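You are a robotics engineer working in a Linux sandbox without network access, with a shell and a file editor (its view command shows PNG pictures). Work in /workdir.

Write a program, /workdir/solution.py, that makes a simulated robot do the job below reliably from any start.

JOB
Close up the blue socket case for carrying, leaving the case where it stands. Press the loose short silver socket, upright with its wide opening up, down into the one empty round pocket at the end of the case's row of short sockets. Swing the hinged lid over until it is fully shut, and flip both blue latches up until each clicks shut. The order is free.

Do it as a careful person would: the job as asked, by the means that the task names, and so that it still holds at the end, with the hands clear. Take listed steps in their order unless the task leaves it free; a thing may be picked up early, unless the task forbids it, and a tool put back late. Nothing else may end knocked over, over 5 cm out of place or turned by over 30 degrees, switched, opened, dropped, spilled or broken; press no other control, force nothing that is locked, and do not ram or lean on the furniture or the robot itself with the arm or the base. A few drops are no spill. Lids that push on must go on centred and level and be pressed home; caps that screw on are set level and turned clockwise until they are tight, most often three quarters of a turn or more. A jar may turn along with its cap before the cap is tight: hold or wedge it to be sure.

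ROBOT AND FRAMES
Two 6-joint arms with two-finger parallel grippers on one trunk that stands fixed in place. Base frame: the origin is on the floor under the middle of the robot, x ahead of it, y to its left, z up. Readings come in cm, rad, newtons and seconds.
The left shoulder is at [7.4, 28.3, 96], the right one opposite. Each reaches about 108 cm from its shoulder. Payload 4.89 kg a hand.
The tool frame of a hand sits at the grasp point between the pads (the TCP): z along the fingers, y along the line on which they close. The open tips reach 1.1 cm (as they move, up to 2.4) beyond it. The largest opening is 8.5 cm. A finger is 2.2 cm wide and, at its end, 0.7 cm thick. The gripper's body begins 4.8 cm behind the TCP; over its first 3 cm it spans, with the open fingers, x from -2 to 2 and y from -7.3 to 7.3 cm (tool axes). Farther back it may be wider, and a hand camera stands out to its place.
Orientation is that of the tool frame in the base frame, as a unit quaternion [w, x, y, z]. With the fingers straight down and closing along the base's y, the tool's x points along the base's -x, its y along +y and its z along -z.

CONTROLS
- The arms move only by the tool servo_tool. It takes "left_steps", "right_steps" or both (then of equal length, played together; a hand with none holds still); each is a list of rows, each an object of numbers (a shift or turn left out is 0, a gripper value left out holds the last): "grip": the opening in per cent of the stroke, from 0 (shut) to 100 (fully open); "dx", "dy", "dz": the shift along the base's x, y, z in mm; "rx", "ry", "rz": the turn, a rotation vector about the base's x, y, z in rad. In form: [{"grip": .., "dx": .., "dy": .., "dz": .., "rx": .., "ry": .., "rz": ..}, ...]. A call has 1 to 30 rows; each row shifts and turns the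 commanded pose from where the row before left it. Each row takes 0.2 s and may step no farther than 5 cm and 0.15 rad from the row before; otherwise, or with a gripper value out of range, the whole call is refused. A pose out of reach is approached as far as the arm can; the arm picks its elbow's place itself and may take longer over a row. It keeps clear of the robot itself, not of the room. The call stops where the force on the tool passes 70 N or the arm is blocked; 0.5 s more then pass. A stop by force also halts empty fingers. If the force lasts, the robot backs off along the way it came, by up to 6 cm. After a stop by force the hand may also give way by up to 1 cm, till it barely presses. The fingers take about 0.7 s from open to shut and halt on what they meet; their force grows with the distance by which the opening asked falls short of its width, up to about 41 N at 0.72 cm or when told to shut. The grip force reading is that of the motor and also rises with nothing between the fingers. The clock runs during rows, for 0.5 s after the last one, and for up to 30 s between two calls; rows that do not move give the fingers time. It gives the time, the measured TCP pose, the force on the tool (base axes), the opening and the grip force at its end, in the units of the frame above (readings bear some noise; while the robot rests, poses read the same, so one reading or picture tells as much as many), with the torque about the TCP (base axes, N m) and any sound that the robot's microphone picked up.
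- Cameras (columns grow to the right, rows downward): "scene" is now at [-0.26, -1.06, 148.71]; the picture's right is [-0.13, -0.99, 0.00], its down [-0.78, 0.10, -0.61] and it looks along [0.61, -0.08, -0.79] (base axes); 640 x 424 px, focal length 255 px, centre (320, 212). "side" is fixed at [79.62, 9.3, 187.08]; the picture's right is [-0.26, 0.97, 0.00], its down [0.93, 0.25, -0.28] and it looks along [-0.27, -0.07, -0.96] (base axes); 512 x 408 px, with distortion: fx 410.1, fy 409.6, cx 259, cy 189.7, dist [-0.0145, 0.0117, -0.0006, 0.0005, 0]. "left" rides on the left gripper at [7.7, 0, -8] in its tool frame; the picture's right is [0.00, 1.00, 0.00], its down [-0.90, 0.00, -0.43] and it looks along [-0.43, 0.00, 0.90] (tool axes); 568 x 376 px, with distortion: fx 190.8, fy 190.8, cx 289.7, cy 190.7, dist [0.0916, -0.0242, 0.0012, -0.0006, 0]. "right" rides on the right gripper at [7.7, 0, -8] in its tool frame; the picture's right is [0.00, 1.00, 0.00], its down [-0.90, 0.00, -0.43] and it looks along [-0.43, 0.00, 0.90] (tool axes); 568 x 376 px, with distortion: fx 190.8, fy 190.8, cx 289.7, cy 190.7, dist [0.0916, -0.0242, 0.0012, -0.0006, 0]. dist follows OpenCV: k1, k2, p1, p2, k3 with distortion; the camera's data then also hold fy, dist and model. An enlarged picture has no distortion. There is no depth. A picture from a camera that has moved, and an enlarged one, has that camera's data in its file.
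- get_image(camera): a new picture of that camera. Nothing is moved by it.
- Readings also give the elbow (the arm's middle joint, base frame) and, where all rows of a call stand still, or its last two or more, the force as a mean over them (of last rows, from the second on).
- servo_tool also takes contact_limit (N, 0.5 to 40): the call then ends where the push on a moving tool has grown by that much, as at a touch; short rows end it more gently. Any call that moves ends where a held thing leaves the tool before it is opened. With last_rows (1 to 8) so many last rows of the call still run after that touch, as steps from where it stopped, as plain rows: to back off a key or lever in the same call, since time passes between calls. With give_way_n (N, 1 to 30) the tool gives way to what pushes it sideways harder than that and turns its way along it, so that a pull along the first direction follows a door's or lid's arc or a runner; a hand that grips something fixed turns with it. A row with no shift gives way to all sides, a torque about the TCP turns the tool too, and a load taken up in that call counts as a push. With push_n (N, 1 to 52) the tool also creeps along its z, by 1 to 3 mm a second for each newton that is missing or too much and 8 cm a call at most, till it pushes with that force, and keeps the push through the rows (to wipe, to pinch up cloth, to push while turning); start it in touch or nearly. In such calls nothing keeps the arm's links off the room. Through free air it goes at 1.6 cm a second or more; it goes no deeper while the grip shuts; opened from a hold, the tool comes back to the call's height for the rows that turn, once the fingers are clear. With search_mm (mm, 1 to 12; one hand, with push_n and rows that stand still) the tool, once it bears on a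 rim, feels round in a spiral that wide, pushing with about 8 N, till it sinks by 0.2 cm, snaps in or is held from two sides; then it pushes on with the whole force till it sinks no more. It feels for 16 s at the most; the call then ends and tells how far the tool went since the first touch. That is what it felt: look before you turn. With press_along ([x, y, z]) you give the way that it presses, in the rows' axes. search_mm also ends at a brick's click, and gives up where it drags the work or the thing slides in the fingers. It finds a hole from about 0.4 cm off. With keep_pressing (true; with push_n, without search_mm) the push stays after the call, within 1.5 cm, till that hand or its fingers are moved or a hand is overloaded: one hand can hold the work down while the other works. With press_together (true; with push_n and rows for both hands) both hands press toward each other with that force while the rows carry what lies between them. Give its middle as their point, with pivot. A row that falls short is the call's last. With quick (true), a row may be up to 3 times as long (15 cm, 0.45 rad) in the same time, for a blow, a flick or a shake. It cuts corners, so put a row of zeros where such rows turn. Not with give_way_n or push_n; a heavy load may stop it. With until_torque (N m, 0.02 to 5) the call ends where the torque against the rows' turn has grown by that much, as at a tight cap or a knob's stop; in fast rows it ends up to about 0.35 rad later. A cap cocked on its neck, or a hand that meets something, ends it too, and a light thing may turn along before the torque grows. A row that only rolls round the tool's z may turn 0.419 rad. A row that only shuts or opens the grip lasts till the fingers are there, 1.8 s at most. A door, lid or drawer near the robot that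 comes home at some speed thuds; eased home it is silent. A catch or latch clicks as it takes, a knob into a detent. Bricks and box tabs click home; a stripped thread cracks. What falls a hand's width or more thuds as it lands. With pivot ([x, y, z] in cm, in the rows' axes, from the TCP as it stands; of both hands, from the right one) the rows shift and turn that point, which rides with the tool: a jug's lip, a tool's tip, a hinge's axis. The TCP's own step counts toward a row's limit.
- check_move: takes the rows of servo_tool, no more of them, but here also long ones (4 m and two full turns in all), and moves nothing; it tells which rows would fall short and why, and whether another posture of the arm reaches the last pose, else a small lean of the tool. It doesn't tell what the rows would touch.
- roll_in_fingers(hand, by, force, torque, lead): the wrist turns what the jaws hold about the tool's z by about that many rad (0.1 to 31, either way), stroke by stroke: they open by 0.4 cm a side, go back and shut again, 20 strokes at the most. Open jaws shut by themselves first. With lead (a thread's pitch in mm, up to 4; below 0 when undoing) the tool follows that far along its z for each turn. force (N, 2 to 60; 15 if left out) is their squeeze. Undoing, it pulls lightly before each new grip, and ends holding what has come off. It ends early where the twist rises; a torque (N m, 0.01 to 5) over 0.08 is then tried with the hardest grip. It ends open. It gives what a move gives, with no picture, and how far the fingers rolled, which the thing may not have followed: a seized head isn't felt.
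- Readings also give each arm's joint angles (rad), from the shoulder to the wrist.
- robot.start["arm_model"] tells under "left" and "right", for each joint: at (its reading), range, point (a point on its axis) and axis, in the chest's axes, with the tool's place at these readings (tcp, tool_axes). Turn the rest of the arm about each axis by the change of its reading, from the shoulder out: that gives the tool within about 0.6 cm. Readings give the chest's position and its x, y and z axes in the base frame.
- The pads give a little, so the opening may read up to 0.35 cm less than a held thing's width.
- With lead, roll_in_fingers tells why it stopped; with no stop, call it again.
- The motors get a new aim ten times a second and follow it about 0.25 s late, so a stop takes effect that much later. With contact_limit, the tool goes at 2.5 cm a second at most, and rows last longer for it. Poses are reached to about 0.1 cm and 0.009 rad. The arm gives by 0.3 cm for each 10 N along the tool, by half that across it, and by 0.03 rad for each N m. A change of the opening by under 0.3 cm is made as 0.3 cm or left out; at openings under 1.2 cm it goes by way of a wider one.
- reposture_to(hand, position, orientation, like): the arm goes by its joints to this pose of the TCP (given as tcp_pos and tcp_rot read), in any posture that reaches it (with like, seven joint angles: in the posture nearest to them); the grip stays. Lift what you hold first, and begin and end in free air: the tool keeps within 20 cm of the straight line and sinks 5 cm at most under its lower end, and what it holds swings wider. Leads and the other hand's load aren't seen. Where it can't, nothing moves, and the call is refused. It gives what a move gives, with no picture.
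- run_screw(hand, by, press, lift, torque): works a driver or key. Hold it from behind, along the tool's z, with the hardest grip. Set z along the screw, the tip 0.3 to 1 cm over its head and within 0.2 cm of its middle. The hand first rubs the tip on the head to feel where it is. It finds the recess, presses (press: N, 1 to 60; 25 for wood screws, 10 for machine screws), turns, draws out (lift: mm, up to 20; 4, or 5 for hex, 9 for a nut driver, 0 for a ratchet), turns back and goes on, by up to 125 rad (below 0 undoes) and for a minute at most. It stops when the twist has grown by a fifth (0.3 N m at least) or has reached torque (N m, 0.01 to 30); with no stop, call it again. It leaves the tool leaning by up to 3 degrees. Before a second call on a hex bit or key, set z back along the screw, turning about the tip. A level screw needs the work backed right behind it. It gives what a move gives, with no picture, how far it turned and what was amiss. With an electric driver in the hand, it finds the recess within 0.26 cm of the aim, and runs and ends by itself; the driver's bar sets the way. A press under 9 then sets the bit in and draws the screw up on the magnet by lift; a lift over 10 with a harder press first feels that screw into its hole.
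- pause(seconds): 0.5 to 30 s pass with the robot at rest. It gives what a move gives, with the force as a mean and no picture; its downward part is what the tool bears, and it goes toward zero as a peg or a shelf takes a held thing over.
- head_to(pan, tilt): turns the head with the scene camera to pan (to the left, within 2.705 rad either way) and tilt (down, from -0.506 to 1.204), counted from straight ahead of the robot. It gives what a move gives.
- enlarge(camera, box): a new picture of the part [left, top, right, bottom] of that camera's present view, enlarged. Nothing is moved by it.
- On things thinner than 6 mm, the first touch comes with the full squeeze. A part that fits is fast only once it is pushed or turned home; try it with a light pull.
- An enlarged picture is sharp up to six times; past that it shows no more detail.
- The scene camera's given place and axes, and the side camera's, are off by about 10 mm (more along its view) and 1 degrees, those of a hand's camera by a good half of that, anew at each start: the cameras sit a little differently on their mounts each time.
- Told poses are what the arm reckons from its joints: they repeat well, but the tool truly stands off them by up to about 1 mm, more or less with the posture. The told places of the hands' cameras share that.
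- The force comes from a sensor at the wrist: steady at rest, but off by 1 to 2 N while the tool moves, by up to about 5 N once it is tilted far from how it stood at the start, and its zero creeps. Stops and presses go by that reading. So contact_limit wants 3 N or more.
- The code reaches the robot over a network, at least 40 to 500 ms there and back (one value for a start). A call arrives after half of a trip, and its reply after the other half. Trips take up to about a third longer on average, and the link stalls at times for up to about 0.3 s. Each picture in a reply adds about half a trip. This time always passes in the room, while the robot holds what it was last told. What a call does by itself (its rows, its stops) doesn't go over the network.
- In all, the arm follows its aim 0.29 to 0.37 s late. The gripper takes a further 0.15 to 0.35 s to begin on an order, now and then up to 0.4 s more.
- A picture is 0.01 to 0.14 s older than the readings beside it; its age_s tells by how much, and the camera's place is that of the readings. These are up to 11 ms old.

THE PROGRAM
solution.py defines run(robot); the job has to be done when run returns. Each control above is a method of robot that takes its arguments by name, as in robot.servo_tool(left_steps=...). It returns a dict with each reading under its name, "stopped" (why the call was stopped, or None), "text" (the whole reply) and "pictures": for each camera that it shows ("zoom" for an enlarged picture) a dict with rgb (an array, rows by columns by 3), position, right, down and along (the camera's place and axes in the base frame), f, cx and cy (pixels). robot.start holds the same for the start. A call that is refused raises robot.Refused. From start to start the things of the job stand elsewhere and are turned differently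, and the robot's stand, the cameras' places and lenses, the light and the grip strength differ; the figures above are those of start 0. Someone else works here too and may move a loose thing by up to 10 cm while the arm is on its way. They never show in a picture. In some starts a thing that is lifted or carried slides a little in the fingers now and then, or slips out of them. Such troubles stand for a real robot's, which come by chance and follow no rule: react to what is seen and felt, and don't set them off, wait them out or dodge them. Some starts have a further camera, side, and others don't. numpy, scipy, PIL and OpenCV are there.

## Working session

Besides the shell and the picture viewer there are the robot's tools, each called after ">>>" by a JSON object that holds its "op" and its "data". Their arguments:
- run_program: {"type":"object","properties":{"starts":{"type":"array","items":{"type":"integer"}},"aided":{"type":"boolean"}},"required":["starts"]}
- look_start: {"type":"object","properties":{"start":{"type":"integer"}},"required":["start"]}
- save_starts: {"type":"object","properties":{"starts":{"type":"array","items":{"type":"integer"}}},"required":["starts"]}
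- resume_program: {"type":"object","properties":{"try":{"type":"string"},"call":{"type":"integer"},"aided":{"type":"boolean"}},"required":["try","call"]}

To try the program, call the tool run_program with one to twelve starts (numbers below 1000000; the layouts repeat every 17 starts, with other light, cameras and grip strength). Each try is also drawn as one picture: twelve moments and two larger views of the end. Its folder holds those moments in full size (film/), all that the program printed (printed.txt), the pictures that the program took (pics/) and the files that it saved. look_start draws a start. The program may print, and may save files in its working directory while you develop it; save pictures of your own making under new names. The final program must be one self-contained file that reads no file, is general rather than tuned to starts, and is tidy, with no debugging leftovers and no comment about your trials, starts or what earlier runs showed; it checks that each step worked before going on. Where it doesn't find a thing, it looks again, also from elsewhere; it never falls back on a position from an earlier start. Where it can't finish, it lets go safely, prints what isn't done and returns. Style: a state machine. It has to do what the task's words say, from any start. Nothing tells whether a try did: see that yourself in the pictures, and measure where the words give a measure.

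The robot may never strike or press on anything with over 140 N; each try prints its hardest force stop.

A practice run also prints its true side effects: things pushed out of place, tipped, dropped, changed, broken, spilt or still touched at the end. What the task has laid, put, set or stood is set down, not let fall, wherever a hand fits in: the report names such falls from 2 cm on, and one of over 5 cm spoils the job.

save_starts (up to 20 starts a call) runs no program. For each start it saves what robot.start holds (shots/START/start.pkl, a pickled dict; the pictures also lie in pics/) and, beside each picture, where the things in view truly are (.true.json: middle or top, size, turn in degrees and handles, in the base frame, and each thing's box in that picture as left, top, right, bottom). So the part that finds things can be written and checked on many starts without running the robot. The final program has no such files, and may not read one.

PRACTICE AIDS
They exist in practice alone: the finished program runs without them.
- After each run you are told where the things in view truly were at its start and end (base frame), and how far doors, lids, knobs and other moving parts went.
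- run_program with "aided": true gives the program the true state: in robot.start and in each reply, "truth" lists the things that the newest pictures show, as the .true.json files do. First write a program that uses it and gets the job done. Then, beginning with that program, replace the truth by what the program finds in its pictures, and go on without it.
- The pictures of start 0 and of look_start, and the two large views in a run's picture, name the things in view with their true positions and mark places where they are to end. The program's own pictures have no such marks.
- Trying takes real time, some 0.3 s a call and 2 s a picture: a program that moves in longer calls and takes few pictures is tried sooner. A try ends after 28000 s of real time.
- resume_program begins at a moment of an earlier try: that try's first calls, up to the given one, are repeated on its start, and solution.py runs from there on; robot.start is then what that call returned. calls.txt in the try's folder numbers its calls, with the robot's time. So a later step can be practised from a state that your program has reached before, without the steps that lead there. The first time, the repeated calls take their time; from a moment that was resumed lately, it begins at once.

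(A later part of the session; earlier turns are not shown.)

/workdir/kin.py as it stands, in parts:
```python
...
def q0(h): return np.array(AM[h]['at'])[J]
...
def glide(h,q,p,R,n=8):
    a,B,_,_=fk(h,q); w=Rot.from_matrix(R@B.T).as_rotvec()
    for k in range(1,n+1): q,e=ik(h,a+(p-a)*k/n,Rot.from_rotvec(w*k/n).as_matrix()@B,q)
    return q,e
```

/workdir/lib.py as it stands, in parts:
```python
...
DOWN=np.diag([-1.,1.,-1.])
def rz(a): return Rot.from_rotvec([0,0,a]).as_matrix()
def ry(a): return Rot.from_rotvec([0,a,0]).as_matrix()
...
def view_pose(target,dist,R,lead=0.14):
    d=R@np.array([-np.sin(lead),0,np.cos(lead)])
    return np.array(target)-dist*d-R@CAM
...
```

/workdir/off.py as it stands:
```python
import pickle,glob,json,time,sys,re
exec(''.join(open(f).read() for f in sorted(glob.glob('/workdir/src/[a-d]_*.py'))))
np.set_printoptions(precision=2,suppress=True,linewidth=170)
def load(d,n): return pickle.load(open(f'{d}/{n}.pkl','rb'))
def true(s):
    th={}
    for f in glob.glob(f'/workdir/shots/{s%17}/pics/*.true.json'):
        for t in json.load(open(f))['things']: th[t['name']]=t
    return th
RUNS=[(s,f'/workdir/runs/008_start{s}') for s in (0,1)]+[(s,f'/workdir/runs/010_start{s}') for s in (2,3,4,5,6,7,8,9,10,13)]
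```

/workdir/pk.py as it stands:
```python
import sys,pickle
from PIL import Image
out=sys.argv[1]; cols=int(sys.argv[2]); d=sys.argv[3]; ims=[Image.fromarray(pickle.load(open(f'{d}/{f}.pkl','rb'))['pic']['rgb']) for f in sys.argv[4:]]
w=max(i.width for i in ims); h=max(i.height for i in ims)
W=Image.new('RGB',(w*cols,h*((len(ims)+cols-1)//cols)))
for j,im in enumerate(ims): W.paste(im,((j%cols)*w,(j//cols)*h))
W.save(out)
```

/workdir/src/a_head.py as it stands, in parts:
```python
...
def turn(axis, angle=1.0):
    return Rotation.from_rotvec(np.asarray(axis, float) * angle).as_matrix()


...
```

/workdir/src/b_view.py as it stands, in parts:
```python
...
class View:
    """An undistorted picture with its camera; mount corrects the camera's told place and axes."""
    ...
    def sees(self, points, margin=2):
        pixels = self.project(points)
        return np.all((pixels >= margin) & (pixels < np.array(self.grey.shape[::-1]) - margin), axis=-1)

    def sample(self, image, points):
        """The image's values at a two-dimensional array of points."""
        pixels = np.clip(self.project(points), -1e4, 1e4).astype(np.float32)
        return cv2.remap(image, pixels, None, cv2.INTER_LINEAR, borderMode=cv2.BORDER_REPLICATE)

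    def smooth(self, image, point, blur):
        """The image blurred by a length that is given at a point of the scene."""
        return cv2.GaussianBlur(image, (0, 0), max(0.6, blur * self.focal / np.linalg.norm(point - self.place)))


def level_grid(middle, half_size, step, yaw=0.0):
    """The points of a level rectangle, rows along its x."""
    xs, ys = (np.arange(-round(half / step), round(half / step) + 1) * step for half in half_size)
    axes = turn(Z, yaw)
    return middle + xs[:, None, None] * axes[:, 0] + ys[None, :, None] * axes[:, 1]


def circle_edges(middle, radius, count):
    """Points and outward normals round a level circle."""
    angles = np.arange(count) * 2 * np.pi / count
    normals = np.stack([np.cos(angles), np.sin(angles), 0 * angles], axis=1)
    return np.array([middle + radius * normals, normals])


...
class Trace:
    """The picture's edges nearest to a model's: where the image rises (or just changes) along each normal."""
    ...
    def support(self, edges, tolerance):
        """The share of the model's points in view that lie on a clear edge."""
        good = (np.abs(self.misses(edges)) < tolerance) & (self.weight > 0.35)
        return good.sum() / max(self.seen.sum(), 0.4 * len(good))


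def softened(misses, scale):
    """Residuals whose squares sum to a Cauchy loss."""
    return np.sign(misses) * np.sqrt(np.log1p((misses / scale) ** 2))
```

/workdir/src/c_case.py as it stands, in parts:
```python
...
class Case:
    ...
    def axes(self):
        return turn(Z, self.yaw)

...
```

View /workdir/pics/m1.png

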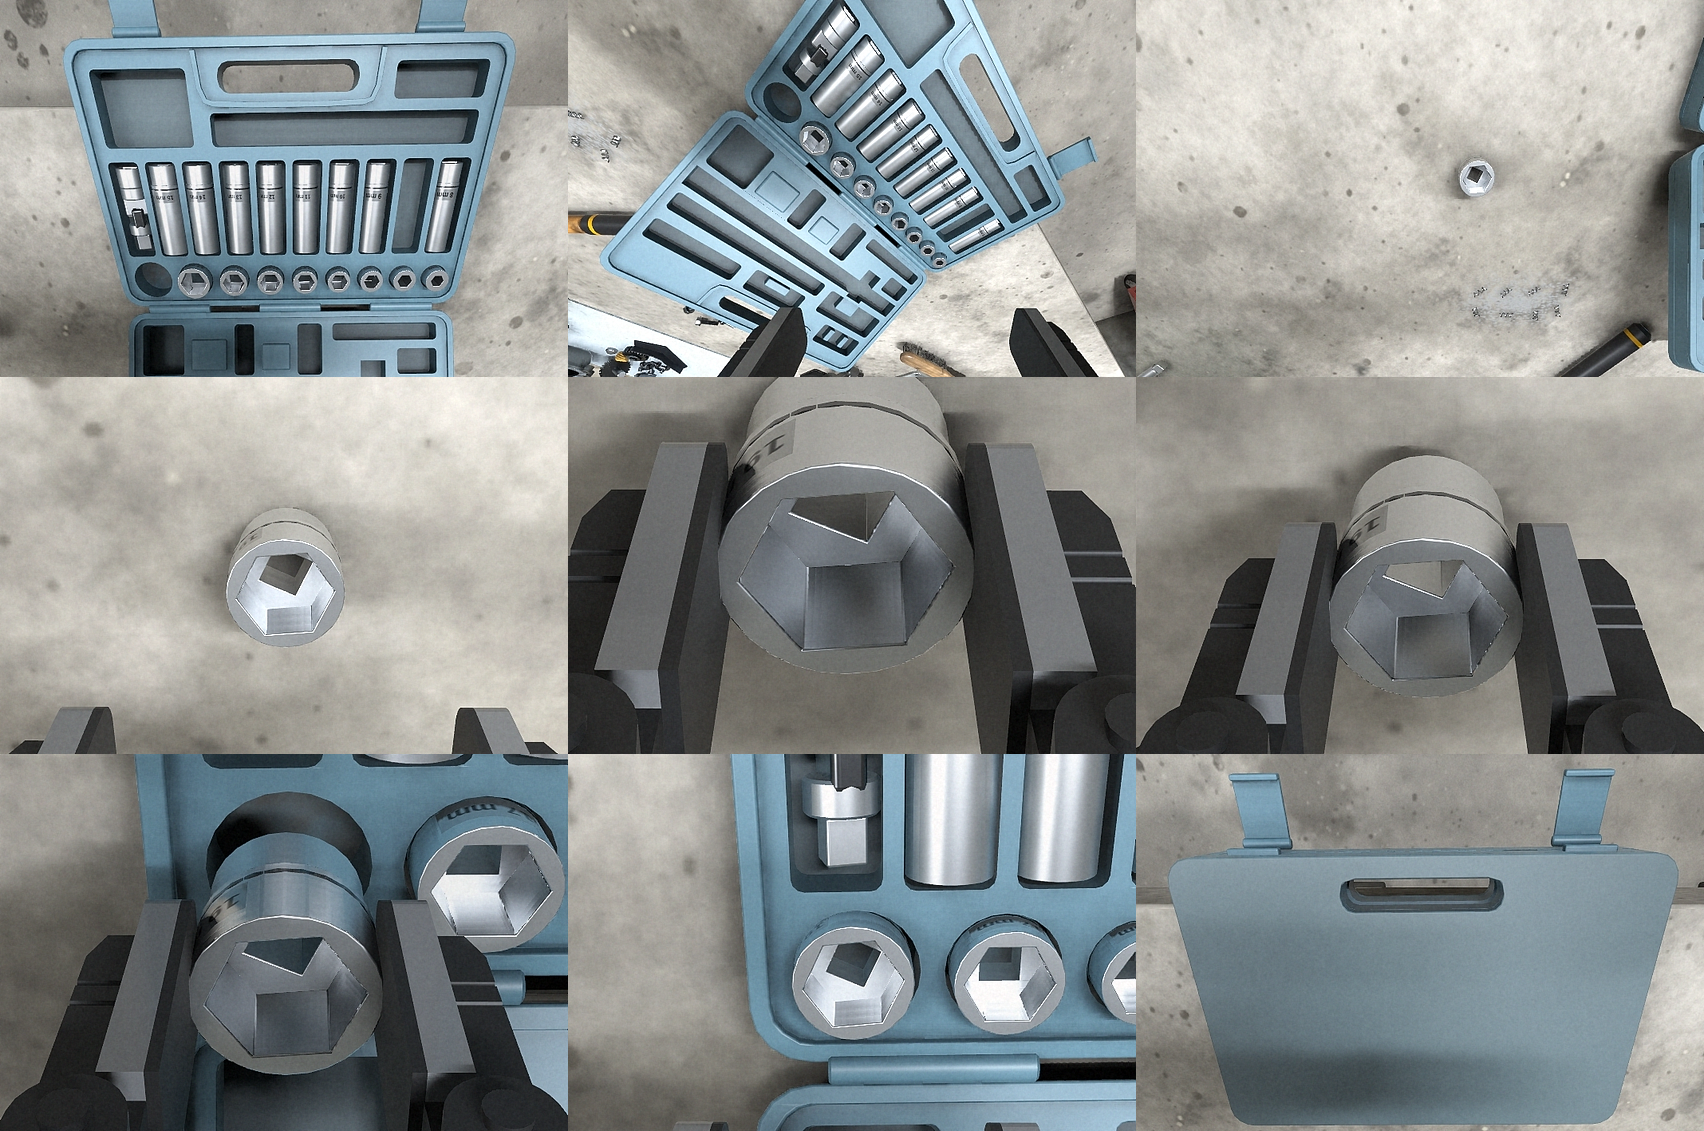

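```bash
cd /workdir && cat > src/d_socket.py <<'E'


# ---------------------------------------------------------------- the socket

def hexagon_edges(apothem, count=7):
    """Points and outward normals along the flats of a level hexagon."""
    normals = circle_edges(np.zeros(3), 1.0, 6)[1]
    pairs = [(apothem * (normal + share * np.cross(Z, normal)), normal)
             for normal in normals for share in np.linspace(-0.45, 0.45, count)]
    return np.array(pairs).transpose(1, 0, 2)


RIM_EDGES = circle_edges(np.zeros(3), SOCKET_RADIUS, 42)
HEX_EDGES = hexagon_edges(HEX_APOTHEM)
MOUTH_EDGES = np.concatenate([RIM_EDGES, HEX_EDGES], axis=1)


@dataclass
class Socket:
    """The middle of the wide opening, and axes with z out of it and x toward a flat of its hexagon."""
    mouth: np.ndarray
    axes: np.ndarray

    @property
    def up(self):
        return self.axes[:, 2]

    @property
    def foot(self):
        return self.mouth - SOCKET_HEIGHT * self.up

    def moved(self, axes, origin):
        return Socket(axes @ self.mouth + origin, axes @ self.axes)

    def edges(self):
        return moved(MOUTH_EDGES, self.axes, self.mouth)


def edge_scores(flat, step, outlines):
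    """For each outline, how well a picture's edges run along it when it is centred on each pixel."""
    rise = np.gradient(cv2.GaussianBlur(flat, (0, 0), 0.8))
    rise = rise[0] + 1j * rise[1]
    runs = rise ** 2 / (np.abs(rise) ** 2 + 3.0 ** 2)
    half = int(np.abs([points for points, _ in outlines]).max() / step) + 2
    scores = []
    for points, normals in outlines:
        kernel = np.zeros((2 * half + 1,) * 2, complex)
        cells = np.round(points[:, :2] / step).astype(int) + half
        np.add.at(kernel, tuple(cells.T), (normals[:, 0] + 1j * normals[:, 1]) ** 2 / len(points))
        scores.append(sum(cv2.filter2D(part(runs), -1, part(kernel)) for part in (np.real, np.imag)))
    return np.array(scores)


def match_sockets(view, middle, half_size, step, axes=np.eye(3)):
    """Likely (score, socket) pairs with their mouths in the xy plane of axes round middle, best first."""
    grid = middle + level_grid(np.zeros(3), half_size, step) @ axes.T
    flat = view.sample(view.smooth(view.grey, middle, 0.3 * step), grid)
    yaws = np.radians(np.arange(0, 60, 10))
    outlines = [RIM_EDGES] + [moved(HEX_EDGES, turn(Z, yaw), np.zeros(3)) for yaw in yaws]
    rim, *hexagons = edge_scores(flat, step, outlines)
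    scores = (rim + np.max(hexagons, axis=0)) / 2 * view.sees(grid, 8)
    peaks = np.argwhere((scores >= cv2.dilate(scores, np.ones((15, 15)))) & (scores > 0.2))
    found = [(scores[i, j], Socket(grid[i, j], axes @ turn(Z, yaws[np.argmax([h[i, j] for h in hexagons])])))
             for i, j in peaks]
    return sorted(found, key=lambda pair: -pair[0])


def fit_socket(view, socket, shift_leeway, tilt_leeway):
    """Fit the mouth's rim and hexagon. Gives the socket and the share of their edges that agree."""
    leeway = np.array([*shift_leeway, tilt_leeway, tilt_leeway, 1.0])
    values = np.zeros(6)

    def unpack(chosen):
        return Socket(socket.mouth + chosen[:3], socket.axes @ turn([*chosen[3:5], 0]) @ turn(Z, chosen[5]))

    def residuals(chosen):
        misses = trace.misses(unpack(chosen).edges())
        return np.concatenate([trace.weight * softened(misses, reach / 4), chosen / leeway])

    for reach in (0.18, 0.14, 0.1, 0.08):
        image = view.smooth(view.grey, socket.mouth, reach / 6)
        trace = Trace(view, image, unpack(values).edges(), reach, signed=False)
        values = least_squares(residuals, values, x_scale=leeway, max_nfev=20).x
    return unpack(values), trace.support(unpack(values).edges(), 0.03)
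E
cat > t5.py <<'E'
from off import *
import os
cal=pickle.load(open('cal.pkl','rb'))
for s,d in RUNS:
    o,yaw,lid,m=cal[s]; S=np.array(true(s)['19 mm socket']['centre'])+[0,0,1.3]
    v=View(load(d,'sz')['pic'],m); t=time.time()
    f=match_sockets(v,np.array([o[0]+15,o[1]-33,o[2]+2.6]),(22,28),0.1)
    print(s,round(time.time()-t,1),[(round(a,2),(b.mouth-S).round(1)[:2].tolist()) for a,b in f[:4]])
    v=View(load(d,'sc0')['pic'],m)
    f=match_sockets(v,np.array([S[0],S[1],o[2]+2.6]),(5,5),0.06)
    a,sa=fit_socket(v,f[0][1],(1,1,.001),.001); b,sb=fit_socket(v,f[0][1],(1,1,1),.3)
    print('   close',[round(a,2) for a,b in f[:2]],a.mouth-S,round(sa,2),b.mouth-S,np.degrees(b.up[:2]),round(sb,2))
    ref=None
    for n in('h0','h1','h2','h4'):
        if not os.path.exists(f'{d}/{n}.pkl'): continue
        D=load(d,n); v=View(D['pic'],m); p=np.array(D['read']['right_tcp_pos']); q=D['read']['right_tcp_rot']; R=Rotation.from_quat(q[1:]+q[:1]).as_matrix()
        g=p+2.36*R[:,2]+[0,0,1.2]
        f=match_sockets(v,g,(2.5,2.5),0.05)
        if not f: print('    none'); continue
        b,sb=fit_socket(v,f[0][1],(1,1,1),.3)
        T=[t for t in D['read']['truth'] if t['name']=='19 mm socket']
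        print('   ',n,round(f[0][0],2),(b.mouth-p)@R,np.degrees(b.up@R)[:2],round(sb,2),(b.mouth-np.array(T[0]['centre'])-[0,0,1.3],T[0]['tilt']) if T else '')
E
python3 t5.py
```

```text
0 0.2 [(np.float32(0.92), [0.0, 0.1]), (np.float32(0.43), [16.4, 33.8]), (np.float32(0.33), [-0.3, 2.4]), (np.float32(0.32), [18.6, 36.1])]
   close [np.float32(0.67), np.float32(0.21)] [-0.17  0.03 -0.37] 0.81 [-0.07  0.04 -0.54] [ 1.85 -0.75] 0.8
    h0 0.51 [0.05 0.07 1.64] [-0.3   0.47] 0.95 (array([-0.05,  0.09, -0.61]), 0)
    h1 0.53 [0.08 0.07 1.64] [-0.33  0.27] 0.92 (array([-0.09,  0.08, -0.57]), 0)
    h2 0.49 [0.1  0.09 1.66] [-0.83  0.05] 0.83 (array([-0.07,  0.12, -0.58]), 0)
    h4 0.57 [0.02 0.09 1.67] [ 0.79 -0.01] 0.87 (array([ 0.02,  0.05, -0.65]), 0)
1 0.1 [(np.float32(0.49), [0.2, -0.5]), (np.float32(0.43), [7.1, 14.5]), (np.float32(0.36), [9.5, 16.9]), (np.float32(0.35), [-1.2, -1.0])]
   close [np.float32(0.68), np.float32(0.27)] [-0.01 -0.23  0.35] 0.8 [ 0.12 -0.19  0.17] [1.28 0.43] 0.96
    h0 0.86 [-0.5  -0.09  1.09] [-12.95  -0.31] 0.99 (array([ 0.21, -0.12,  0.09]), 0)
    h1 0.85 [-0.52 -0.07  1.06] [-13.03  -0.21] 0.99 (array([ 0.2 , -0.18,  0.1 ]), 0)
    h2 0.8 [-0.52 -0.12  1.02] [-12.95  -0.09] 0.98 (array([ 0.22, -0.18,  0.08]), 1)
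    h4 0.8 [-0.55 -0.11  1.03] [-13.    -0.31] 0.95 (array([ 0.33, -0.1 ,  0.08]), 0)
2 0.1 [(np.float32(0.63), [-0.1, -0.2]), (np.float32(0.42), [9.0, 19.7]), (np.float32(0.38), [11.4, 22.4]), (np.float32(0.3), [10.4, 18.0])]
   close [np.float32(0.62)] [-0.02 -0.11  0.17] 0.75 [ 0.05 -0.11  0.01] [ 0.11 -1.68] 0.86
    h0 0.59 [-0.06 -0.11  1.16] [-0.42  0.11] 0.86 (array([ 0.06, -0.08, -0.05]), 0)
    h1 0.65 [-0.03 -0.11  1.1 ] [-0.91  0.06] 0.89 (array([ 0.01, -0.11, -0.03]), 0)
    h2 0.58 [-0.03 -0.07  1.16] [-0.56  0.61] 0.81 (array([-0.  , -0.1 , -0.07]), 1)
    h4 0.68 [-0.09 -0.09  1.11] [ 0.1 -0.2] 0.96 (array([ 0.07, -0.14,  0.03]), 1)
3 0.1 [(np.float32(0.82), [-0.0, 0.0]), (np.float32(0.44), [15.1, 23.1]), (np.float32(0.4), [17.4, 25.5]), (np.float32(0.31), [0.3, 21.0])]
   close [np.float32(0.7), np.float32(0.21)] [-0.1   0.08 -0.14] 0.76 [ 0.02  0.08 -0.4 ] [-1.26  1.59] 0.8
    h0 0.58 [0.05 0.03 1.41] [-0.9   0.61] 0.88 (array([-0.04,  0.06, -0.32]), 0)
    h1 0.54 [-0.03  0.    1.52] [-0.13  0.91] 0.82 (array([ 0.02,  0.15, -0.41]), 1)
    h2 0.51 [-0.01  0.01  1.57] [0.24 1.48] 0.81 (array([ 0.01,  0.11, -0.43]), 0)
    h4 0.72 [0.04 0.03 1.42] [-0.15  0.27] 0.92 (array([-0.06,  0.13, -0.37]), 1)
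4 0.1 [(np.float32(0.82), [0.2, -0.1]), (np.float32(0.45), [16.8, 18.4]), (np.float32(0.38), [19.1, 20.8]), (np.float32(0.33), [18.4, 13.4])]
   close [np.float32(0.74)] [ 0.09 -0.02  0.24] 0.86 [ 0.17 -0.02  0.08] [-0.39 -3.18] 0.86
    h0 0.63 [-0.23  0.01  1.14] [-0.62  0.03] 0.82 (array([ 0.2 , -0.01,  0.02]), 0)
    h1 0.63 [-0.19 -0.04  1.11] [-1.07  0.01] 0.74 (array([ 0.17, -0.03,  0.07]), 1)
    h2 0.39 [ 1.2  -1.02  0.68] [-3.26  5.87] 0.48 (array([-2.21,  3.  ,  1.85]), 0)
5 0.1 [(np.float32(0.82), [-0.0, -0.0]), (np.float32(0.44), [14.3, 17.4]), (np.float32(0.36), [16.5, 19.6]), (np.float32(0.31), [-0.7, 14.9])]
   close [np.float32(0.63), np.float32(0.42)] [-0.09  0.04 -0.24] 0.79 [-0.05  0.04 -0.36] [ 1.82 -1.33] 0.92
    h0 0.42 [0.01 0.05 1.67] [ 0.02 -0.63] 0.87 (array([ 0.  ,  0.06, -0.48]), 0)
    h1 0.38 [-0.    0.03  1.64] [-0.25 -0.18] 0.87 (array([-0.01,  0.06, -0.46]), 0)
    h2 0.38 [ 0.   -0.42  1.66] [ 1.77 -2.02] 0.45 (array([ 0.03, -0.39, -0.4 ]), 0)
    h4 0.46 [-0.03 -0.03  1.75] [ 0.89 -0.04] 0.95 (array([ 0.04,  0.02, -0.5 ]), 0)
6 0.1 [(np.float32(0.85), [0.1, -0.1]), (np.float32(0.43), [20.5, 13.4]), (np.float32(0.34), [22.7, 15.6]), (np.float32(0.32), [21.8, 11.5])]
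   close [np.float32(0.62)] [ 0.02 -0.01  0.09] 0.82 [ 0.08 -0.01 -0.04] [1.66 0.75] 0.92
    h0 0.49 [-0.11 -0.05  1.33] [-0.44 -0.15] 0.81 (array([ 0.1 , -0.05, -0.15]), 0)
    h1 0.47 [-0.11 -0.02  1.32] [-0.28  0.3 ] 0.81 (array([ 0.09, -0.01, -0.11]), 1)
    h2 0.46 [-0.13 -0.04  1.31] [0.44 0.22] 0.77 (array([ 0.16, -0.04, -0.13]), 0)
    h4 0.71 [-0.1  -0.05  1.3 ] [ 0.02 -0.18] 0.96 (array([ 0.06,  0.01, -0.19]), 0)
7 0.1 [(np.float32(0.79), [0.2, -0.1]), (np.float32(0.42), [20.3, 15.2]), (np.float32(0.39), [17.8, 12.6]), (np.float32(0.34), [3.1, 10.6])]
   close [np.float32(0.62)] [-0.02 -0.09 -0.31] 0.75 [ 0.1  -0.1  -0.55] [-1.76 -0.9 ] 0.87
    h0 0.54 [-0.04  0.02  1.66] [ 0.25 -0.53] 0.88 (array([ 0.07, -0.02, -0.5 ]), 0)
    h1 0.43 [-0.07  0.02  1.65] [-0.1  -0.62] 0.87 (array([ 0.1 , -0.13, -0.5 ]), 1)
    h2 0.46 [-0.05  0.02  1.65] [0.11 0.05] 0.87 (array([ 0.11, -0.12, -0.48]), 0)
    h4 0.59 [-0.04  0.05  1.67] [ 0.8  -0.37] 0.87 (array([ 0.04, -0.02, -0.52]), 0)
8 0.1 [(np.float32(0.8), [0.0, -0.0]), (np.float32(0.45), [19.9, 36.2]), (np.float32(0.32), [20.8, 34.2]), (np.float32(0.32), [22.1, 38.4])]
   close [np.float32(0.78)] [-0.   -0.09  0.18] 0.74 [ 0.12 -0.1  -0.06] [ 0.69 -0.3 ] 0.89
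    h0 0.73 [-0.13  0.01  1.23] [-0.35 -0.26] 0.89 (array([ 0.11, -0.01, -0.04]), 0)
    h1 0.74 [-0.17  0.01  1.23] [-0.22 -0.46] 0.89 (array([ 0.16, -0.02, -0.12]), 1)
    h2 0.54 [-0.16  0.04  1.29] [0.01 0.2 ] 0.83 (array([ 0.15, -0.04, -0.1 ]), 1)
    h4 0.74 [-0.19  0.01  1.3 ] [ 0.74 -0.38] 0.9 (array([ 0.16,  0.  , -0.12]), 0)
9 0.1 [(np.float32(0.9), [0.2, 0.0]), (np.float32(0.44), [17.3, 29.9]), (np.float32(0.38), [19.6, 32.5]), (np.float32(0.31), [18.5, 28.0])]
   close [np.float32(0.76)] [ 0.03 -0.05  0.06] 0.8 [ 0.11 -0.05 -0.1 ] [-0.51 -2.66] 0.85
    h0 0.61 [-0.1   0.    1.29] [-0.18 -0.  ] 0.79 (array([ 0.1 , -0.04, -0.16]), 0)
    h1 0.68 [-0.12  0.    1.28] [0.09 0.15] 0.9 (array([ 0.13, -0.05, -0.15]), 0)
    h2 0.56 [-0.09 -0.01  1.29] [0.21 0.26] 0.85 (array([ 0.13, -0.04, -0.18]), 0)
    h4 0.71 [-0.13 -0.    1.36] [ 0.83 -0.12] 0.86 (array([ 0.12,  0.03, -0.25]), 1)
10 0.1 [(np.float32(0.57), [-0.2, -0.0]), (np.float32(0.47), [-1.2, 2.5]), (np.float32(0.44), [2.3, 30.5]), (np.float32(0.37), [4.5, 33.1])]
   close [np.float32(0.73), np.float32(0.27)] [-0.06  0.02 -0.11] 0.8 [ 0.07  0.04 -0.38] [-0.76 -0.56] 0.9
    h0 0.61 [-0.08  0.07  1.54] [-0.16  0.49] 0.98 (array([ 0.07,  0.09, -0.35]), 0)
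    h1 0.67 [0.02 0.05 1.49] [-0.82  0.92] 0.9 (array([-0.01,  0.09, -0.31]), 1)
    h2 0.53 [0.01 0.07 1.46] [-1.04  0.82] 0.89 (array([ 0.01,  0.07, -0.27]), 0)
    h4 0.59 [-0.04  0.06  1.53] [0.2  0.65] 0.86 (array([ 0.03, -0.01, -0.35]), 1)
13 0.1 [(np.float32(0.57), [0.1, 0.1]), (np.float32(0.47), [-0.5, 24.0]), (np.float32(0.41), [-1.3, -0.1]), (np.float32(0.35), [-1.5, 2.0])]
   close [np.float32(0.76), np.float32(0.32)] [ 0.03  0.06 -0.04] 0.89 [ 0.22  0.11 -0.24] [ 0.14 -0.33] 0.95
    h0 0.85 [-0.54  0.12  1.45] [-15.5   -0.02] 0.94 (array([ 0.21,  0.15, -0.25]), 0)
    h1 0.55 [-0.68  0.06  1.49] [-14.28   0.05] 0.89 (array([ 0.33,  0.18, -0.32]), 1)
    h2 0.54 [-0.67  0.13  1.55] [-14.26  -0.12] 0.93 (array([ 0.33,  0.19, -0.34]), 0)
    h4 0.59 [-0.64  0.07  1.49] [-14.81  -0.15] 0.93 (array([ 0.26,  0.13, -0.32]), 1)
```

```bash
cd /workdir && sed -n '/^def run/,$p' runs/007_start0/solution.py; cat runs/007_start0/printed.txt | cut -c1-260 | tail -60; cat runs/010_start4/log.txt | cut -c1-260 | tail -22; python3 pk.py pics/m2.png 2 runs/007_start0 k3 k4
```

```text
def run(robot):
    b=B(robot)
    b.go('left',[48,26,100],ry(-0.5)@DOWN,grip=0)
    b.go('right',[66,10,90],rx(0.3)@DOWN,grip=0)
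    b.servo('right',[dict(dz=-2)]*20,contact_limit=4)
    b.servo('right',[{}]*3,push_n=20,press_along=[0,0,-1],keep_pressing=True)
    h='left'; R=ry(-np.radians(50))@DOWN
    def pose(piv,a,r=2.5):
        a=np.radians(a); E=piv+r*np.array([-np.sin(a),0,np.cos(a)])
        return E-2.38*R[:,2]+1.1*R[:,0],R
    for k,piv in enumerate((np.array([55.2,22,79.2]),np.array([55.4,4,79.2]))):
        p,_=pose(piv,130,3.3)
        b.go(h,p+[-4,0,6],R); b.go(h,p+[-4,0,0],R); look_at(b,piv+[0,0,2],12,'k%d0'%k,h); b.go(h,p,R)
        ps=[pose(piv,a) for a in range(110,29,-10)]
        b.servo(h,path_rows(*b.pose(h),ps),contact_limit=8)
        print(ang(robot.get_image(camera='left')))
        for i in range(12):
            o=b.servo(h,[dict(dx=1)]*2)
            print(o['right_contact_force'])
            if abs(o['left_contact_force'][0])>22: break
            if 'click' in o['text']: break
        print(ang(robot.get_image(camera='left')))
        b.servo(h,[dict(dx=-20)]*2); look_at(b,piv+[0,0,2],12,'k%d1'%k,h)
    b.servo('right',[dict(dz=20)]*3)
    look_at(b,[58,13,82],36,'k3','scene')
    b.go('left',[44,13,88],R); b.snap('left','k4')
right t 109.3 [66.03, 9.97, 85.89] [0.001, -0.002, 0.988, 0.152] F [-3.8, -2.2, 19.2] T [-0.04, 0.21, 0.01] op 0.0 32.2 stop None [] {}
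left t 111.0 [46.16, 22.0, 83.79] [0.421, -0.002, 0.907, 0.001] F [0.7, -0.8, 1.6] T [0.15, 0.21, 0.08] op 0.0 32.7 stop None [] {}
left t 112.1 [46.1, 21.94, 77.71] [0.424, 0.004, 0.906, 0.003] F [0.9, 0.0, 1.7] T [0.08, 0.25, 0.0] op 0.0 32.5 stop None [] {}
   T {'name': '19 mm socket', 'centre': [70.6, 2.4, 79.9], 'size': [2.7, 2.7, 2.6], 'yaw': -90.0, 'tilt': 0}
   T {'name': 'socket case lid', 'centre': [64.2, 13.0, 82.6], 'pivot': [72.9, 13.3, 80.8], 'now': -0.0}
   T {'name': 'left case latch', 'centre': [53.4, 22.0, 79.4], 'pivot': [55.2, 22.0, 79.2], 'now': 81.0}
   T {'name': 'right case latch', 'centre': [53.6, 4.0, 79.4], 'pivot': [55.4, 4.1, 79.2], 'now': 81.0}
   T {'name': 'socket case', 'centre': [64.2, 13.2, 79.3], 'size': [26.6, 17.0, 2.6], 'yaw': -89.0, 'tilt': 0}
left t 113.5 [50.17, 22.07, 77.78] [0.424, -0.002, 0.906, 0.0] F [1.0, -0.1, 1.6] T [0.09, 0.24, 0.0] op 0.0 32.5 stop None [] {}
left t 116.2 [51.39, 21.96, 82.0] [0.421, 0.002, 0.907, -0.002] F [0.0, -0.1, 0.7] T [0.09, 0.11, -0.01] op 0.0 32.7 stop None [] {}
{'e lids': -0.0, 'latchl': 25.5, 'latchr': 81.0, ' cases': ([64.2, 13.2, 79.3], -89.0, 0)}
left t 117.5 [51.56, 21.95, 82.0] [0.421, 0.002, 0.907, -0.002] F [0.1, 0.2, 1.3] T [0.05, 0.18, -0.06] op 0.0 32.2 stop None [] {}
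[-3.4, -1.6, 19.4]
left t 118.6 [51.79, 21.96, 82.08] [0.421, 0.002, 0.907, -0.002] F [0.1, 0.3, 1.0] T [0.06, 0.15, -0.04] op 0.0 32.2 stop None [] {}
[-3.5, -1.5, 19.4]
left t 119.7 [51.96, 21.91, 82.01] [0.421, 0.002, 0.907, -0.002] F [-0.1, 0.7, 1.1] T [0.0, 0.11, -0.1] op 0.0 32.8 stop None [] {}
[-3.4, -1.4, 19.0]
left t 120.7 [52.17, 21.95, 82.03] [0.421, 0.002, 0.907, -0.002] F [0.4, 0.3, 1.0] T [0.06, 0.12, -0.05] op 0.0 32.2 stop None [] {}
   >> heard: click
[-3.1, -1.4, 19.2]
{'e lids': -0.0, 'latchl': 0.1, 'latchr': 81.0, ' cases': ([64.2, 13.2, 79.3], -89.0, 0)}
left t 122.0 [48.24, 21.99, 82.05] [0.421, 0.002, 0.907, -0.002] F [1.3, -0.1, 0.8] T [0.08, 0.22, -0.02] op 0.0 32.2 stop None [] {}
   T {'name': '19 mm socket', 'centre': [70.7, 2.4, 79.9], 'size': [2.7, 2.7, 2.6], 'yaw': -90.0, 'tilt': 0}
   T {'name': 'socket case lid', 'centre': [64.2, 13.0, 82.6], 'pivot': [72.9, 13.3, 80.8], 'now': -0.0}
   T {'name': 'left case latch', 'centre': [55.1, 22.1, 81.1], 'pivot': [55.2, 22.1, 79.2], 'now': 0.1}
   T {'name': 'right case latch', 'centre': [53.6, 4.0, 79.4], 'pivot': [55.4, 4.1, 79.2], 'now': 81.0}
   T {'name': 'socket case', 'centre': [64.2, 13.2, 79.3], 'size': [26.6, 17.0, 2.6], 'yaw': -89.0, 'tilt': 0}
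left t 124.8 [46.39, 4.01, 83.68] [0.421, -0.002, 0.907, -0.001] F [1.0, 0.5, 1.7] T [0.03, 0.24, -0.09] op 0.0 32.4 stop None [] {}
left t 125.9 [46.34, 4.01, 77.73] [0.425, 0.0, 0.905, 0.003] F [0.7, 0.4, 1.5] T [0.03, 0.21, -0.04] op 0.0 32.0 stop None [] {}
   T {'name': '19 mm socket', 'centre': [70.7, 2.4, 79.9], 'size': [2.7, 2.7, 2.6], 'yaw': -90.0, 'tilt': 0}
   T {'name': 'socket case lid', 'centre': [64.2, 13.0, 82.6], 'pivot': [72.9, 13.3, 80.8], 'now': -0.0}
   T {'name': 'left case latch', 'centre': [55.1, 22.1, 81.1], 'pivot': [55.2, 22.1, 79.2], 'now': 0.0}
   T {'name': 'right case latch', 'centre': [53.6, 4.0, 79.4], 'pivot': [55.5, 4.1, 79.2], 'now': 81.1}
   T {'name': 'socket case', 'centre': [64.2, 13.2, 79.3], 'size': [26.6, 17.0, 2.6], 'yaw': -89.0, 'tilt': 0}
left t 128.1 [50.33, 4.0, 77.8] [0.421, -0.002, 0.907, -0.001] F [0.2, 0.0, 1.7] T [0.09, 0.18, -0.02] op 0.0 31.8 stop None [] {}
left t 130.8 [51.55, 3.97, 82.04] [0.421, 0.002, 0.907, -0.002] F [0.1, 0.5, 0.7] T [0.02, 0.12, -0.07] op 0.0 31.8 stop None [] {}
{'e lids': -0.0, 'latchl': 0.0, 'latchr': 26.4, ' cases': ([64.3, 13.2, 79.3], -89.0, 0)}
left t 132.1 [51.78, 3.98, 82.03] [0.421, 0.002, 0.907, -0.002] F [0.2, 0.3, 1.2] T [0.02, 0.14, -0.09] op 0.0 32.1 stop None [] {}
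[-2.4, -1.1, 18.8]
left t 133.2 [51.94, 3.97, 82.05] [0.421, 0.002, 0.907, -0.002] F [-0.4, 0.0, 1.2] T [0.07, 0.09, -0.05] op 0.0 32.0 stop None [] {}
[-2.5, -1.3, 19.2]
left t 134.2 [52.11, 3.92, 82.09] [0.421, 0.002, 0.907, -0.002] F [0.1, 0.0, 1.1] T [0.08, 0.11, -0.04] op 0.0 32.2 stop None [] {}
[-2.9, -0.8, 19.2]
left t 135.3 [52.35, 3.96, 82.01] [0.421, 0.002, 0.907, -0.002] F [0.3, 0.3, 1.5] T [0.03, 0.14, -0.06] op 0.0 32.2 stop None [] {}
   >> heard: click
[-2.8, -1.0, 18.9]
{'e lids': -0.0, 'latchl': 0.0, 'latchr': 0.1, ' cases': ([64.3, 13.2, 79.3], -89.0, 0)}
left t 136.6 [48.38, 3.99, 82.04] [0.422, 0.002, 0.907, -0.002] F [1.3, 0.5, 1.3] T [0.03, 0.24, -0.08] op 0.0 31.9 stop None [] {}
   T {'name': '19 mm socket', 'centre': [70.7, 2.4, 79.9], 'size': [2.7, 2.7, 2.6], 'yaw': -90.0, 'tilt': 0}
   T {'name': 'socket case lid', 'centre': [64.2, 13.0, 82.6], 'pivot': [73.0, 13.3, 80.8], 'now': -0.0}
   T {'name': 'left case latch', 'centre': [55.1, 22.1, 81.1], 'pivot': [55.2, 22.1, 79.2], 'now': 0.0}
   T {'name': 'right case latch', 'centre': [55.4, 4.1, 81.1], 'pivot': [55.5, 4.1, 79.2], 'now': 0.1}
   T {'name': 'socket case', 'centre': [64.3, 13.2, 79.3], 'size': [26.6, 17.0, 2.6], 'yaw': -89.0, 'tilt': 0}
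right t 138.1 [66.03, 10.02, 90.83] [0.001, 0.002, 0.989, 0.149] F [0.6, -0.2, -0.7] T [0.04, 0.09, 0.02] op 0.0 32.8 stop None [] {}
   T {'name': '19 mm socket', 'centre': [70.7, 2.4, 79.9], 'size': [2.7, 2.7, 2.6], 'yaw': -90.0, 'tilt': 0}
   T {'name': 'socket case lid', 'centre': [64.2, 13.0, 82.6], 'pivot': [73.0, 13.3, 80.8], 'now': -0.0}
   T {'name': 'left case latch', 'centre': [55.1, 22.1, 81.1], 'pivot': [55.3, 22.1, 79.2], 'now': 0.0}
   T {'name': 'right case latch', 'centre': [55.4, 4.1, 81.1], 'pivot': [55.5, 4.1, 79.2], 'now': 0.1}
   T {'name': 'socket case', 'centre': [64.3, 13.2, 79.3], 'size': [26.6, 17.0, 2.6], 'yaw': -89.0, 'tilt': 0}
left t 139.7 [44.03, 12.97, 87.94] [0.424, 0.001, 0.906, 0.001] F [0.6, 0.1, 1.3] T [0.06, 0.17, -0.05] op 0.0 32.5 stop None [] {}
right t 14.0 [77.98, 11.12, 99.42] [0.039, 0.24, 0.97, 0.004] F [-0.6, 0.6, -0.1] T [-0.05, -0.08, -0.04] op 8.51 0.0 stop None [] {}
   >> right hand out of reach, approached as far as the arm can: row 13 (row 13: joint 3 at its end (1 is at the shoulder); short by 0.4 cm and 0.087 rad)
right t 15.0 [77.96, 11.11, 99.43] [0.038, 0.24, 0.97, 0.003] F [-0.5, 0.6, -0.1] T [-0.05, -0.08, -0.03] op 8.51 0.0 stop None [] {}
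right t 18.3 [87.03, -19.94, 103.89] [0.076, 0.001, 0.997, -0.001] F [0.4, 0.7, -0.3] T [-0.06, 0.03, -0.03] op 8.51 0.0 stop None [] {}
   T {'name': '19 mm socket', 'centre': [83.7, -17.1, 79.3], 'size': [2.7, 2.7, 2.6], 'yaw': -103.0, 'tilt': 0}
right t 20.5 [83.67, -17.09, 88.53] [0.001, 0.001, 1.0, 0.002] F [0.2, 0.2, 0.3] T [0.0, 0.03, 0.0] op 5.31 0.1 stop None [] {}
right t 21.5 [83.67, -17.12, 88.55] [0.001, 0.001, 1.0, 0.002] F [0.3, 0.4, 0.3] T [-0.03, 0.05, 0.0] op 5.31 0.0 stop None [] {}
   T {'name': '19 mm socket', 'centre': [83.7, -17.1, 79.3], 'size': [2.7, 2.7, 2.6], 'yaw': -103.0, 'tilt': 0}
right t 22.8 [83.73, -17.13, 84.77] [0.0, 0.001, 1.0, 0.002] F [0.5, 0.0, 0.2] T [0.02, 0.04, 0.02] op 5.31 0.0 stop None [] {}
right t 24.2 [83.67, -17.1, 81.8] [0.0, -0.003, 1.0, -0.003] F [-0.2, -0.1, 0.4] T [0.04, -0.03, 0.0] op 5.31 0.2 stop None [] {}
right t 25.8 [83.67, -17.11, 81.76] [0.0, -0.003, 1.0, -0.003] F [-0.2, -0.1, 0.5] T [0.05, -0.01, 0.0] op 2.62 35.7 stop None [] {}
   T {'name': '19 mm socket', 'centre': [83.7, -17.1, 79.3], 'size': [2.7, 2.7, 2.6], 'yaw': -103.0, 'tilt': 0}
right t 27.1 [83.78, -17.1, 83.08] [0.001, 0.001, 1.0, 0.002] F [-0.3, 0.3, -1.1] T [-0.03, -0.05, -0.02] op 2.62 35.9 stop None [] {}
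   T {'name': '19 mm socket', 'centre': [83.8, -17.1, 80.6], 'size': [2.7, 2.7, 2.6], 'yaw': -103.0, 'tilt': 1}
want [ 83.7 -17.1  80.6]
right t 29.4 [81.59, -8.18, 83.13] [0.001, 0.001, 1.0, 0.001] F [-0.2, 0.1, -0.1] T [0.01, -0.07, -0.01] op 0.0 29.0 stop stopped in row 7 (right hand): the held thing left the tool; the commanded pose is now the measured one [] {}
   >> stopped in row 7 (right hand): the held thing left the tool; the commanded pose is now the measured one
   T {'name': '19 mm socket', 'centre': [82.6, -12.2, 79.3], 'size': [2.7, 2.7, 2.6], 'yaw': -106.0, 'tilt': 0}
want [80.6 -3.6 80.6]
LOST
right t 31.0 [81.63, -8.14, 93.12] [0.001, 0.001, 1.0, 0.0] F [-0.5, -0.1, -0.1] T [0.04, -0.09, -0.03] op 8.48 0.1 stop None [] {}
   T {'name': '19 mm socket', 'centre': [82.6, -12.2, 79.3], 'size': [2.7, 2.7, 2.6], 'yaw': -106.0, 'tilt': 0}
```

View /workdir/pics/m2.png

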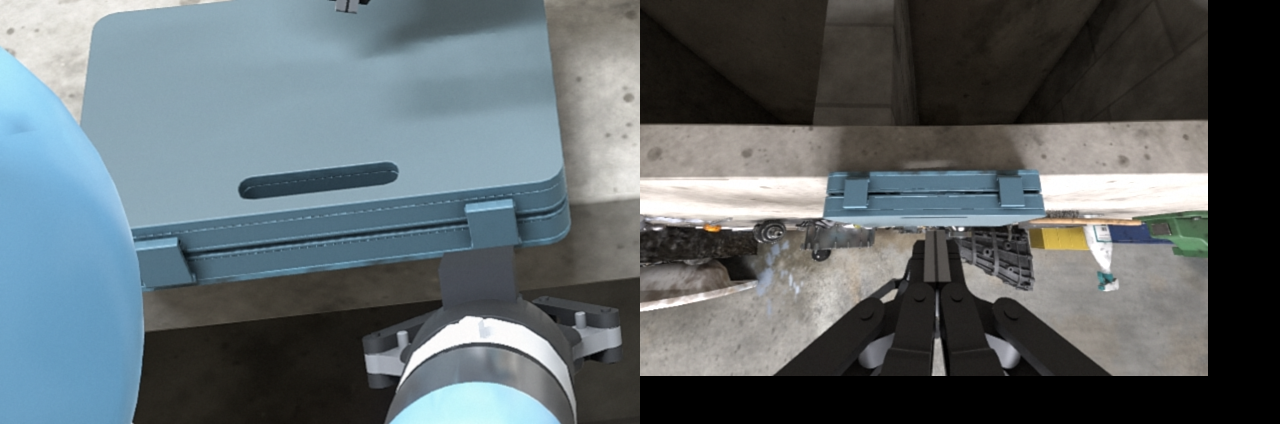

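```bash
cd /workdir && cat > t6.py <<'E'
from kin import *
from lib import view_pose
import glob
np.set_printoptions(precision=2,suppress=True,linewidth=170)
for s in range(17):
    st=pickle.load(open(f'shots/{s}/start.pkl','rb')); print(s,st['left_tcp_pos'],st['right_tcp_pos'],st['right_tcp_rot'],st['head pan, tilt'],st['chest position'],list(st['pictures']))
for dx in(0,5,10):
  for dy in(-5,0,5):
    C=np.array([64.2+dx+1,13.1+dy,80.6]); q=q0('right'); out=[]
    for yaw,tilt,d in((0,.15,27),(-.45,.55,27),(0.3,.8,27),(1.4,.55,28),(.9,0.05,23)):
        R=rz(yaw)@ry(-tilt)@DOWN; p=view_pose(C,d,R); q,e=glide('right',q,p,R); out.append((round(e,2),round(q[2],2),round(q[4],2)))
    q=q0('left'); R=ry(-np.radians(50))@DOWN
    for p in ([46,26,100],[46,22,78],[52,22,82],[46,4,78],[52,4,82]):
        q,e=glide('left',q,np.array(p)+[dx,dy,0],R); out.append(round(e,2))
    print(dx,dy,[np.array(o).tolist() for o in out])
E
python3 t6.py; python3 - <<'E'
import pickle
st=pickle.load(open('/workdir/shots/3/start.pkl','rb'))
print({k:v for k,v in st['pictures']['right'].items() if k!='rgb'}); print(st.keys())
E
```

```text
0 [45.64, 32.6, 127.81] [36.73, -12.48, 128.37] [0.0, 0.0, 1.0, 0.0] [-0.127, 0.913] [-0.01, 0.01, 96.0] ['scene', 'right', 'left', 'side']
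1 [47.36, 30.06, 119.17] [46.39, -10.42, 119.02] [0.0, 0.0, 1.0, 0.0] [0.033, 0.71] [0.0, 0.01, 95.99] ['scene', 'right', 'left', 'side']
2 [42.76, 20.56, 125.24] [45.8, -12.2, 122.98] [0.0, 0.0, 1.0, 0.0] [-0.047, 0.792] [-0.01, 0.0, 96.01] ['scene', 'right', 'left', 'side']
3 [49.56, 26.26, 123.75] [37.79, -8.56, 123.06] [0.0, -0.001, 1.0, 0.0] [0.26, 0.712] [0.01, -0.0, 95.99] ['scene', 'right', 'left', 'side']
4 [45.62, 32.54, 124.42] [44.83, -15.52, 124.61] [0.002, 0.001, 1.0, 0.0] [-0.138, 0.663] [0.0, 0.01, 96.0] ['scene', 'right', 'left', 'side']
5 [48.78, 27.57, 125.54] [44.75, -15.79, 122.85] [0.001, 0.0, 1.0, 0.0] [0.0, 0.782] [0.0, -0.01, 96.0] ['scene', 'right', 'left', 'side']
6 [49.01, 27.1, 121.39] [51.31, -22.6, 122.11] [0.001, 0.0, 1.0, 0.0] [-0.023, 0.59] [0.03, 0.03, 96.0] ['scene', 'right', 'left', 'side']
7 [41.56, 22.81, 126.53] [38.24, -6.63, 127.1] [-0.001, 0.001, 1.0, 0.001] [-0.117, 0.852] [-0.0, -0.01, 95.99] ['scene', 'right', 'left', 'side']
8 [48.9, 27.33, 119.77] [38.45, -5.35, 128.39] [0.001, -0.001, 1.0, 0.0] [-0.122, 0.677] [-0.0, 0.01, 95.99] ['scene', 'right', 'left', 'side']
9 [36.33, 13.65, 126.1] [44.46, -16.55, 125.56] [0.001, 0.0, 1.0, 0.0] [-0.086, 0.881] [0.0, -0.01, 96.01] ['scene', 'right', 'left', 'side']
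10 [51.74, 21.53, 119.26] [53.49, -16.81, 118.06] [0.001, 0.001, 1.0, 0.0] [0.091, 0.613] [0.01, 0.01, 95.99] ['scene', 'right', 'left', 'side']
11 [49.95, 25.41, 123.36] [45.45, -13.53, 121.08] [0.0, 0.0, 1.0, 0.0] [-0.079, 0.887] [0.0, 0.0, 96.0] ['scene', 'right', 'left', 'side']
12 [54.98, 38.27, 117.98] [45.3, -13.92, 122.58] [0.0, 0.0, 1.0, 0.0] [-0.051, 0.815] [0.01, 0.01, 95.99] ['scene', 'right', 'left', 'side']
13 [58.08, 44.92, 119.48] [37.5, -9.97, 125.98] [0.001, 0.0, 1.0, 0.001] [0.159, 0.656] [-0.0, -0.01, 96.02] ['scene', 'right', 'left', 'side']
14 [44.97, 33.51, 128.31] [44.63, -16.12, 120.52] [0.001, 0.0, 1.0, 0.0] [-0.049, 0.834] [0.02, 0.0, 95.97] ['scene', 'right', 'left', 'side']
15 [42.41, 21.27, 124.94] [36.96, -11.82, 127.95] [0.0, 0.0, 1.0, 0.0] [0.066, 0.752] [-0.01, -0.01, 96.0] ['scene', 'right', 'left', 'side']
16 [56.23, 37.22, 120.19] [37.87, -8.47, 125.91] [0.0, 0.0, 1.0, 0.0] [0.072, 0.653] [0.0, -0.01, 95.98] ['scene', 'right', 'left', 'side']
0 -5 [[0.0, 1.1, 1.65], [0.0, 1.32, 2.08], [0.0, 1.97, 1.82], [0.0, 1.6, 1.08], [0.0, 0.95, 1.55], 0.0, 0.0, 0.0, 0.0, 0.01]
0 0 [[0.01, 0.94, 1.66], [0.0, 1.15, 2.09], [0.0, 1.85, 1.87], [0.0, 1.52, 1.1], [0.0, 0.75, 1.56], 0.0, 0.0, 0.0, 0.0, 0.0]
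0 5 [[0.0, 0.73, 1.66], [0.0, 0.95, 2.1], [0.0, 1.72, 1.92], [0.0, 1.42, 1.13], [0.0, 0.48, 1.56], 0.0, 0.0, 0.0, 0.0, 0.0]
5 -5 [[0.01, 0.92, 1.64], [0.0, 1.2, 2.07], [0.0, 1.87, 1.78], [0.0, 1.46, 1.08], [0.01, 0.72, 1.55], 0.0, 0.0, 0.0, 0.0, 0.01]
5 0 [[0.0, 0.73, 1.65], [0.0, 1.02, 2.08], [0.0, 1.76, 1.83], [0.0, 1.37, 1.1], [0.0, 0.46, 1.55], 0.0, 0.0, 0.0, 0.0, 0.0]
5 5 [[0.01, 0.45, 1.66], [0.0, 0.8, 2.09], [0.0, 1.63, 1.88], [0.0, 1.27, 1.12], [9.38, 0.03, 1.55], 0.0, 0.0, 0.0, 0.0, 0.0]
10 -5 [[0.0, 0.68, 1.64], [0.0, 1.06, 2.06], [0.0, 1.76, 1.75], [0.0, 1.29, 1.07], [0.0, 0.37, 1.55], 0.0, 0.0, 0.0, 0.0, 0.01]
10 0 [[0.01, 0.41, 1.65], [0.0, 0.86, 2.07], [0.0, 1.65, 1.8], [0.0, 1.2, 1.09], [12.28, 0.03, 1.55], 0.0, 0.0, 0.0, 0.0, 0.0]
10 5 [[11.53, 0.03, 1.65], [0.0, 0.6, 2.08], [0.0, 1.52, 1.84], [0.0, 1.09, 1.11], [27.65, 0.03, 1.55], 0.0, 0.0, 0.0, 0.0, 0.0]
{'position': array([ 30.09,  -8.55, 131.1 ]), 'right': array([-0.0013,  1.    , -0.0013]), 'down': array([0.9027, 0.0018, 0.4303]), 'along': array([ 4.303e-01, -5.000e-04, -9.027e-01]), 'f': 190.8, 'cx': 289.7, 'cy': 190.7, 'fy': 190.8, 'dist': array([ 0.0916, -0.0242,  0.0012, -0.0006,  0.    ]), 'model': 'radial', 'age_s': 0.022}
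dict_keys(['stopped', 'text', 'time_s', 'left_tcp_pos', 'left_tcp_rot', 'left_contact_force', 'left_wrist_torque', 'left_opening', 'left_finger_force', 'left_joint angles', 'left_elbow', 'right_tcp_pos', 'right_tcp_rot', 'right_contact_force', 'right_wrist_torque', 'right_opening', 'right_finger_force', 'right_joint angles', 'right_elbow', 'chest position', 'chest axes', 'head pan, tilt', 'pictures', 'arm_model'])
```

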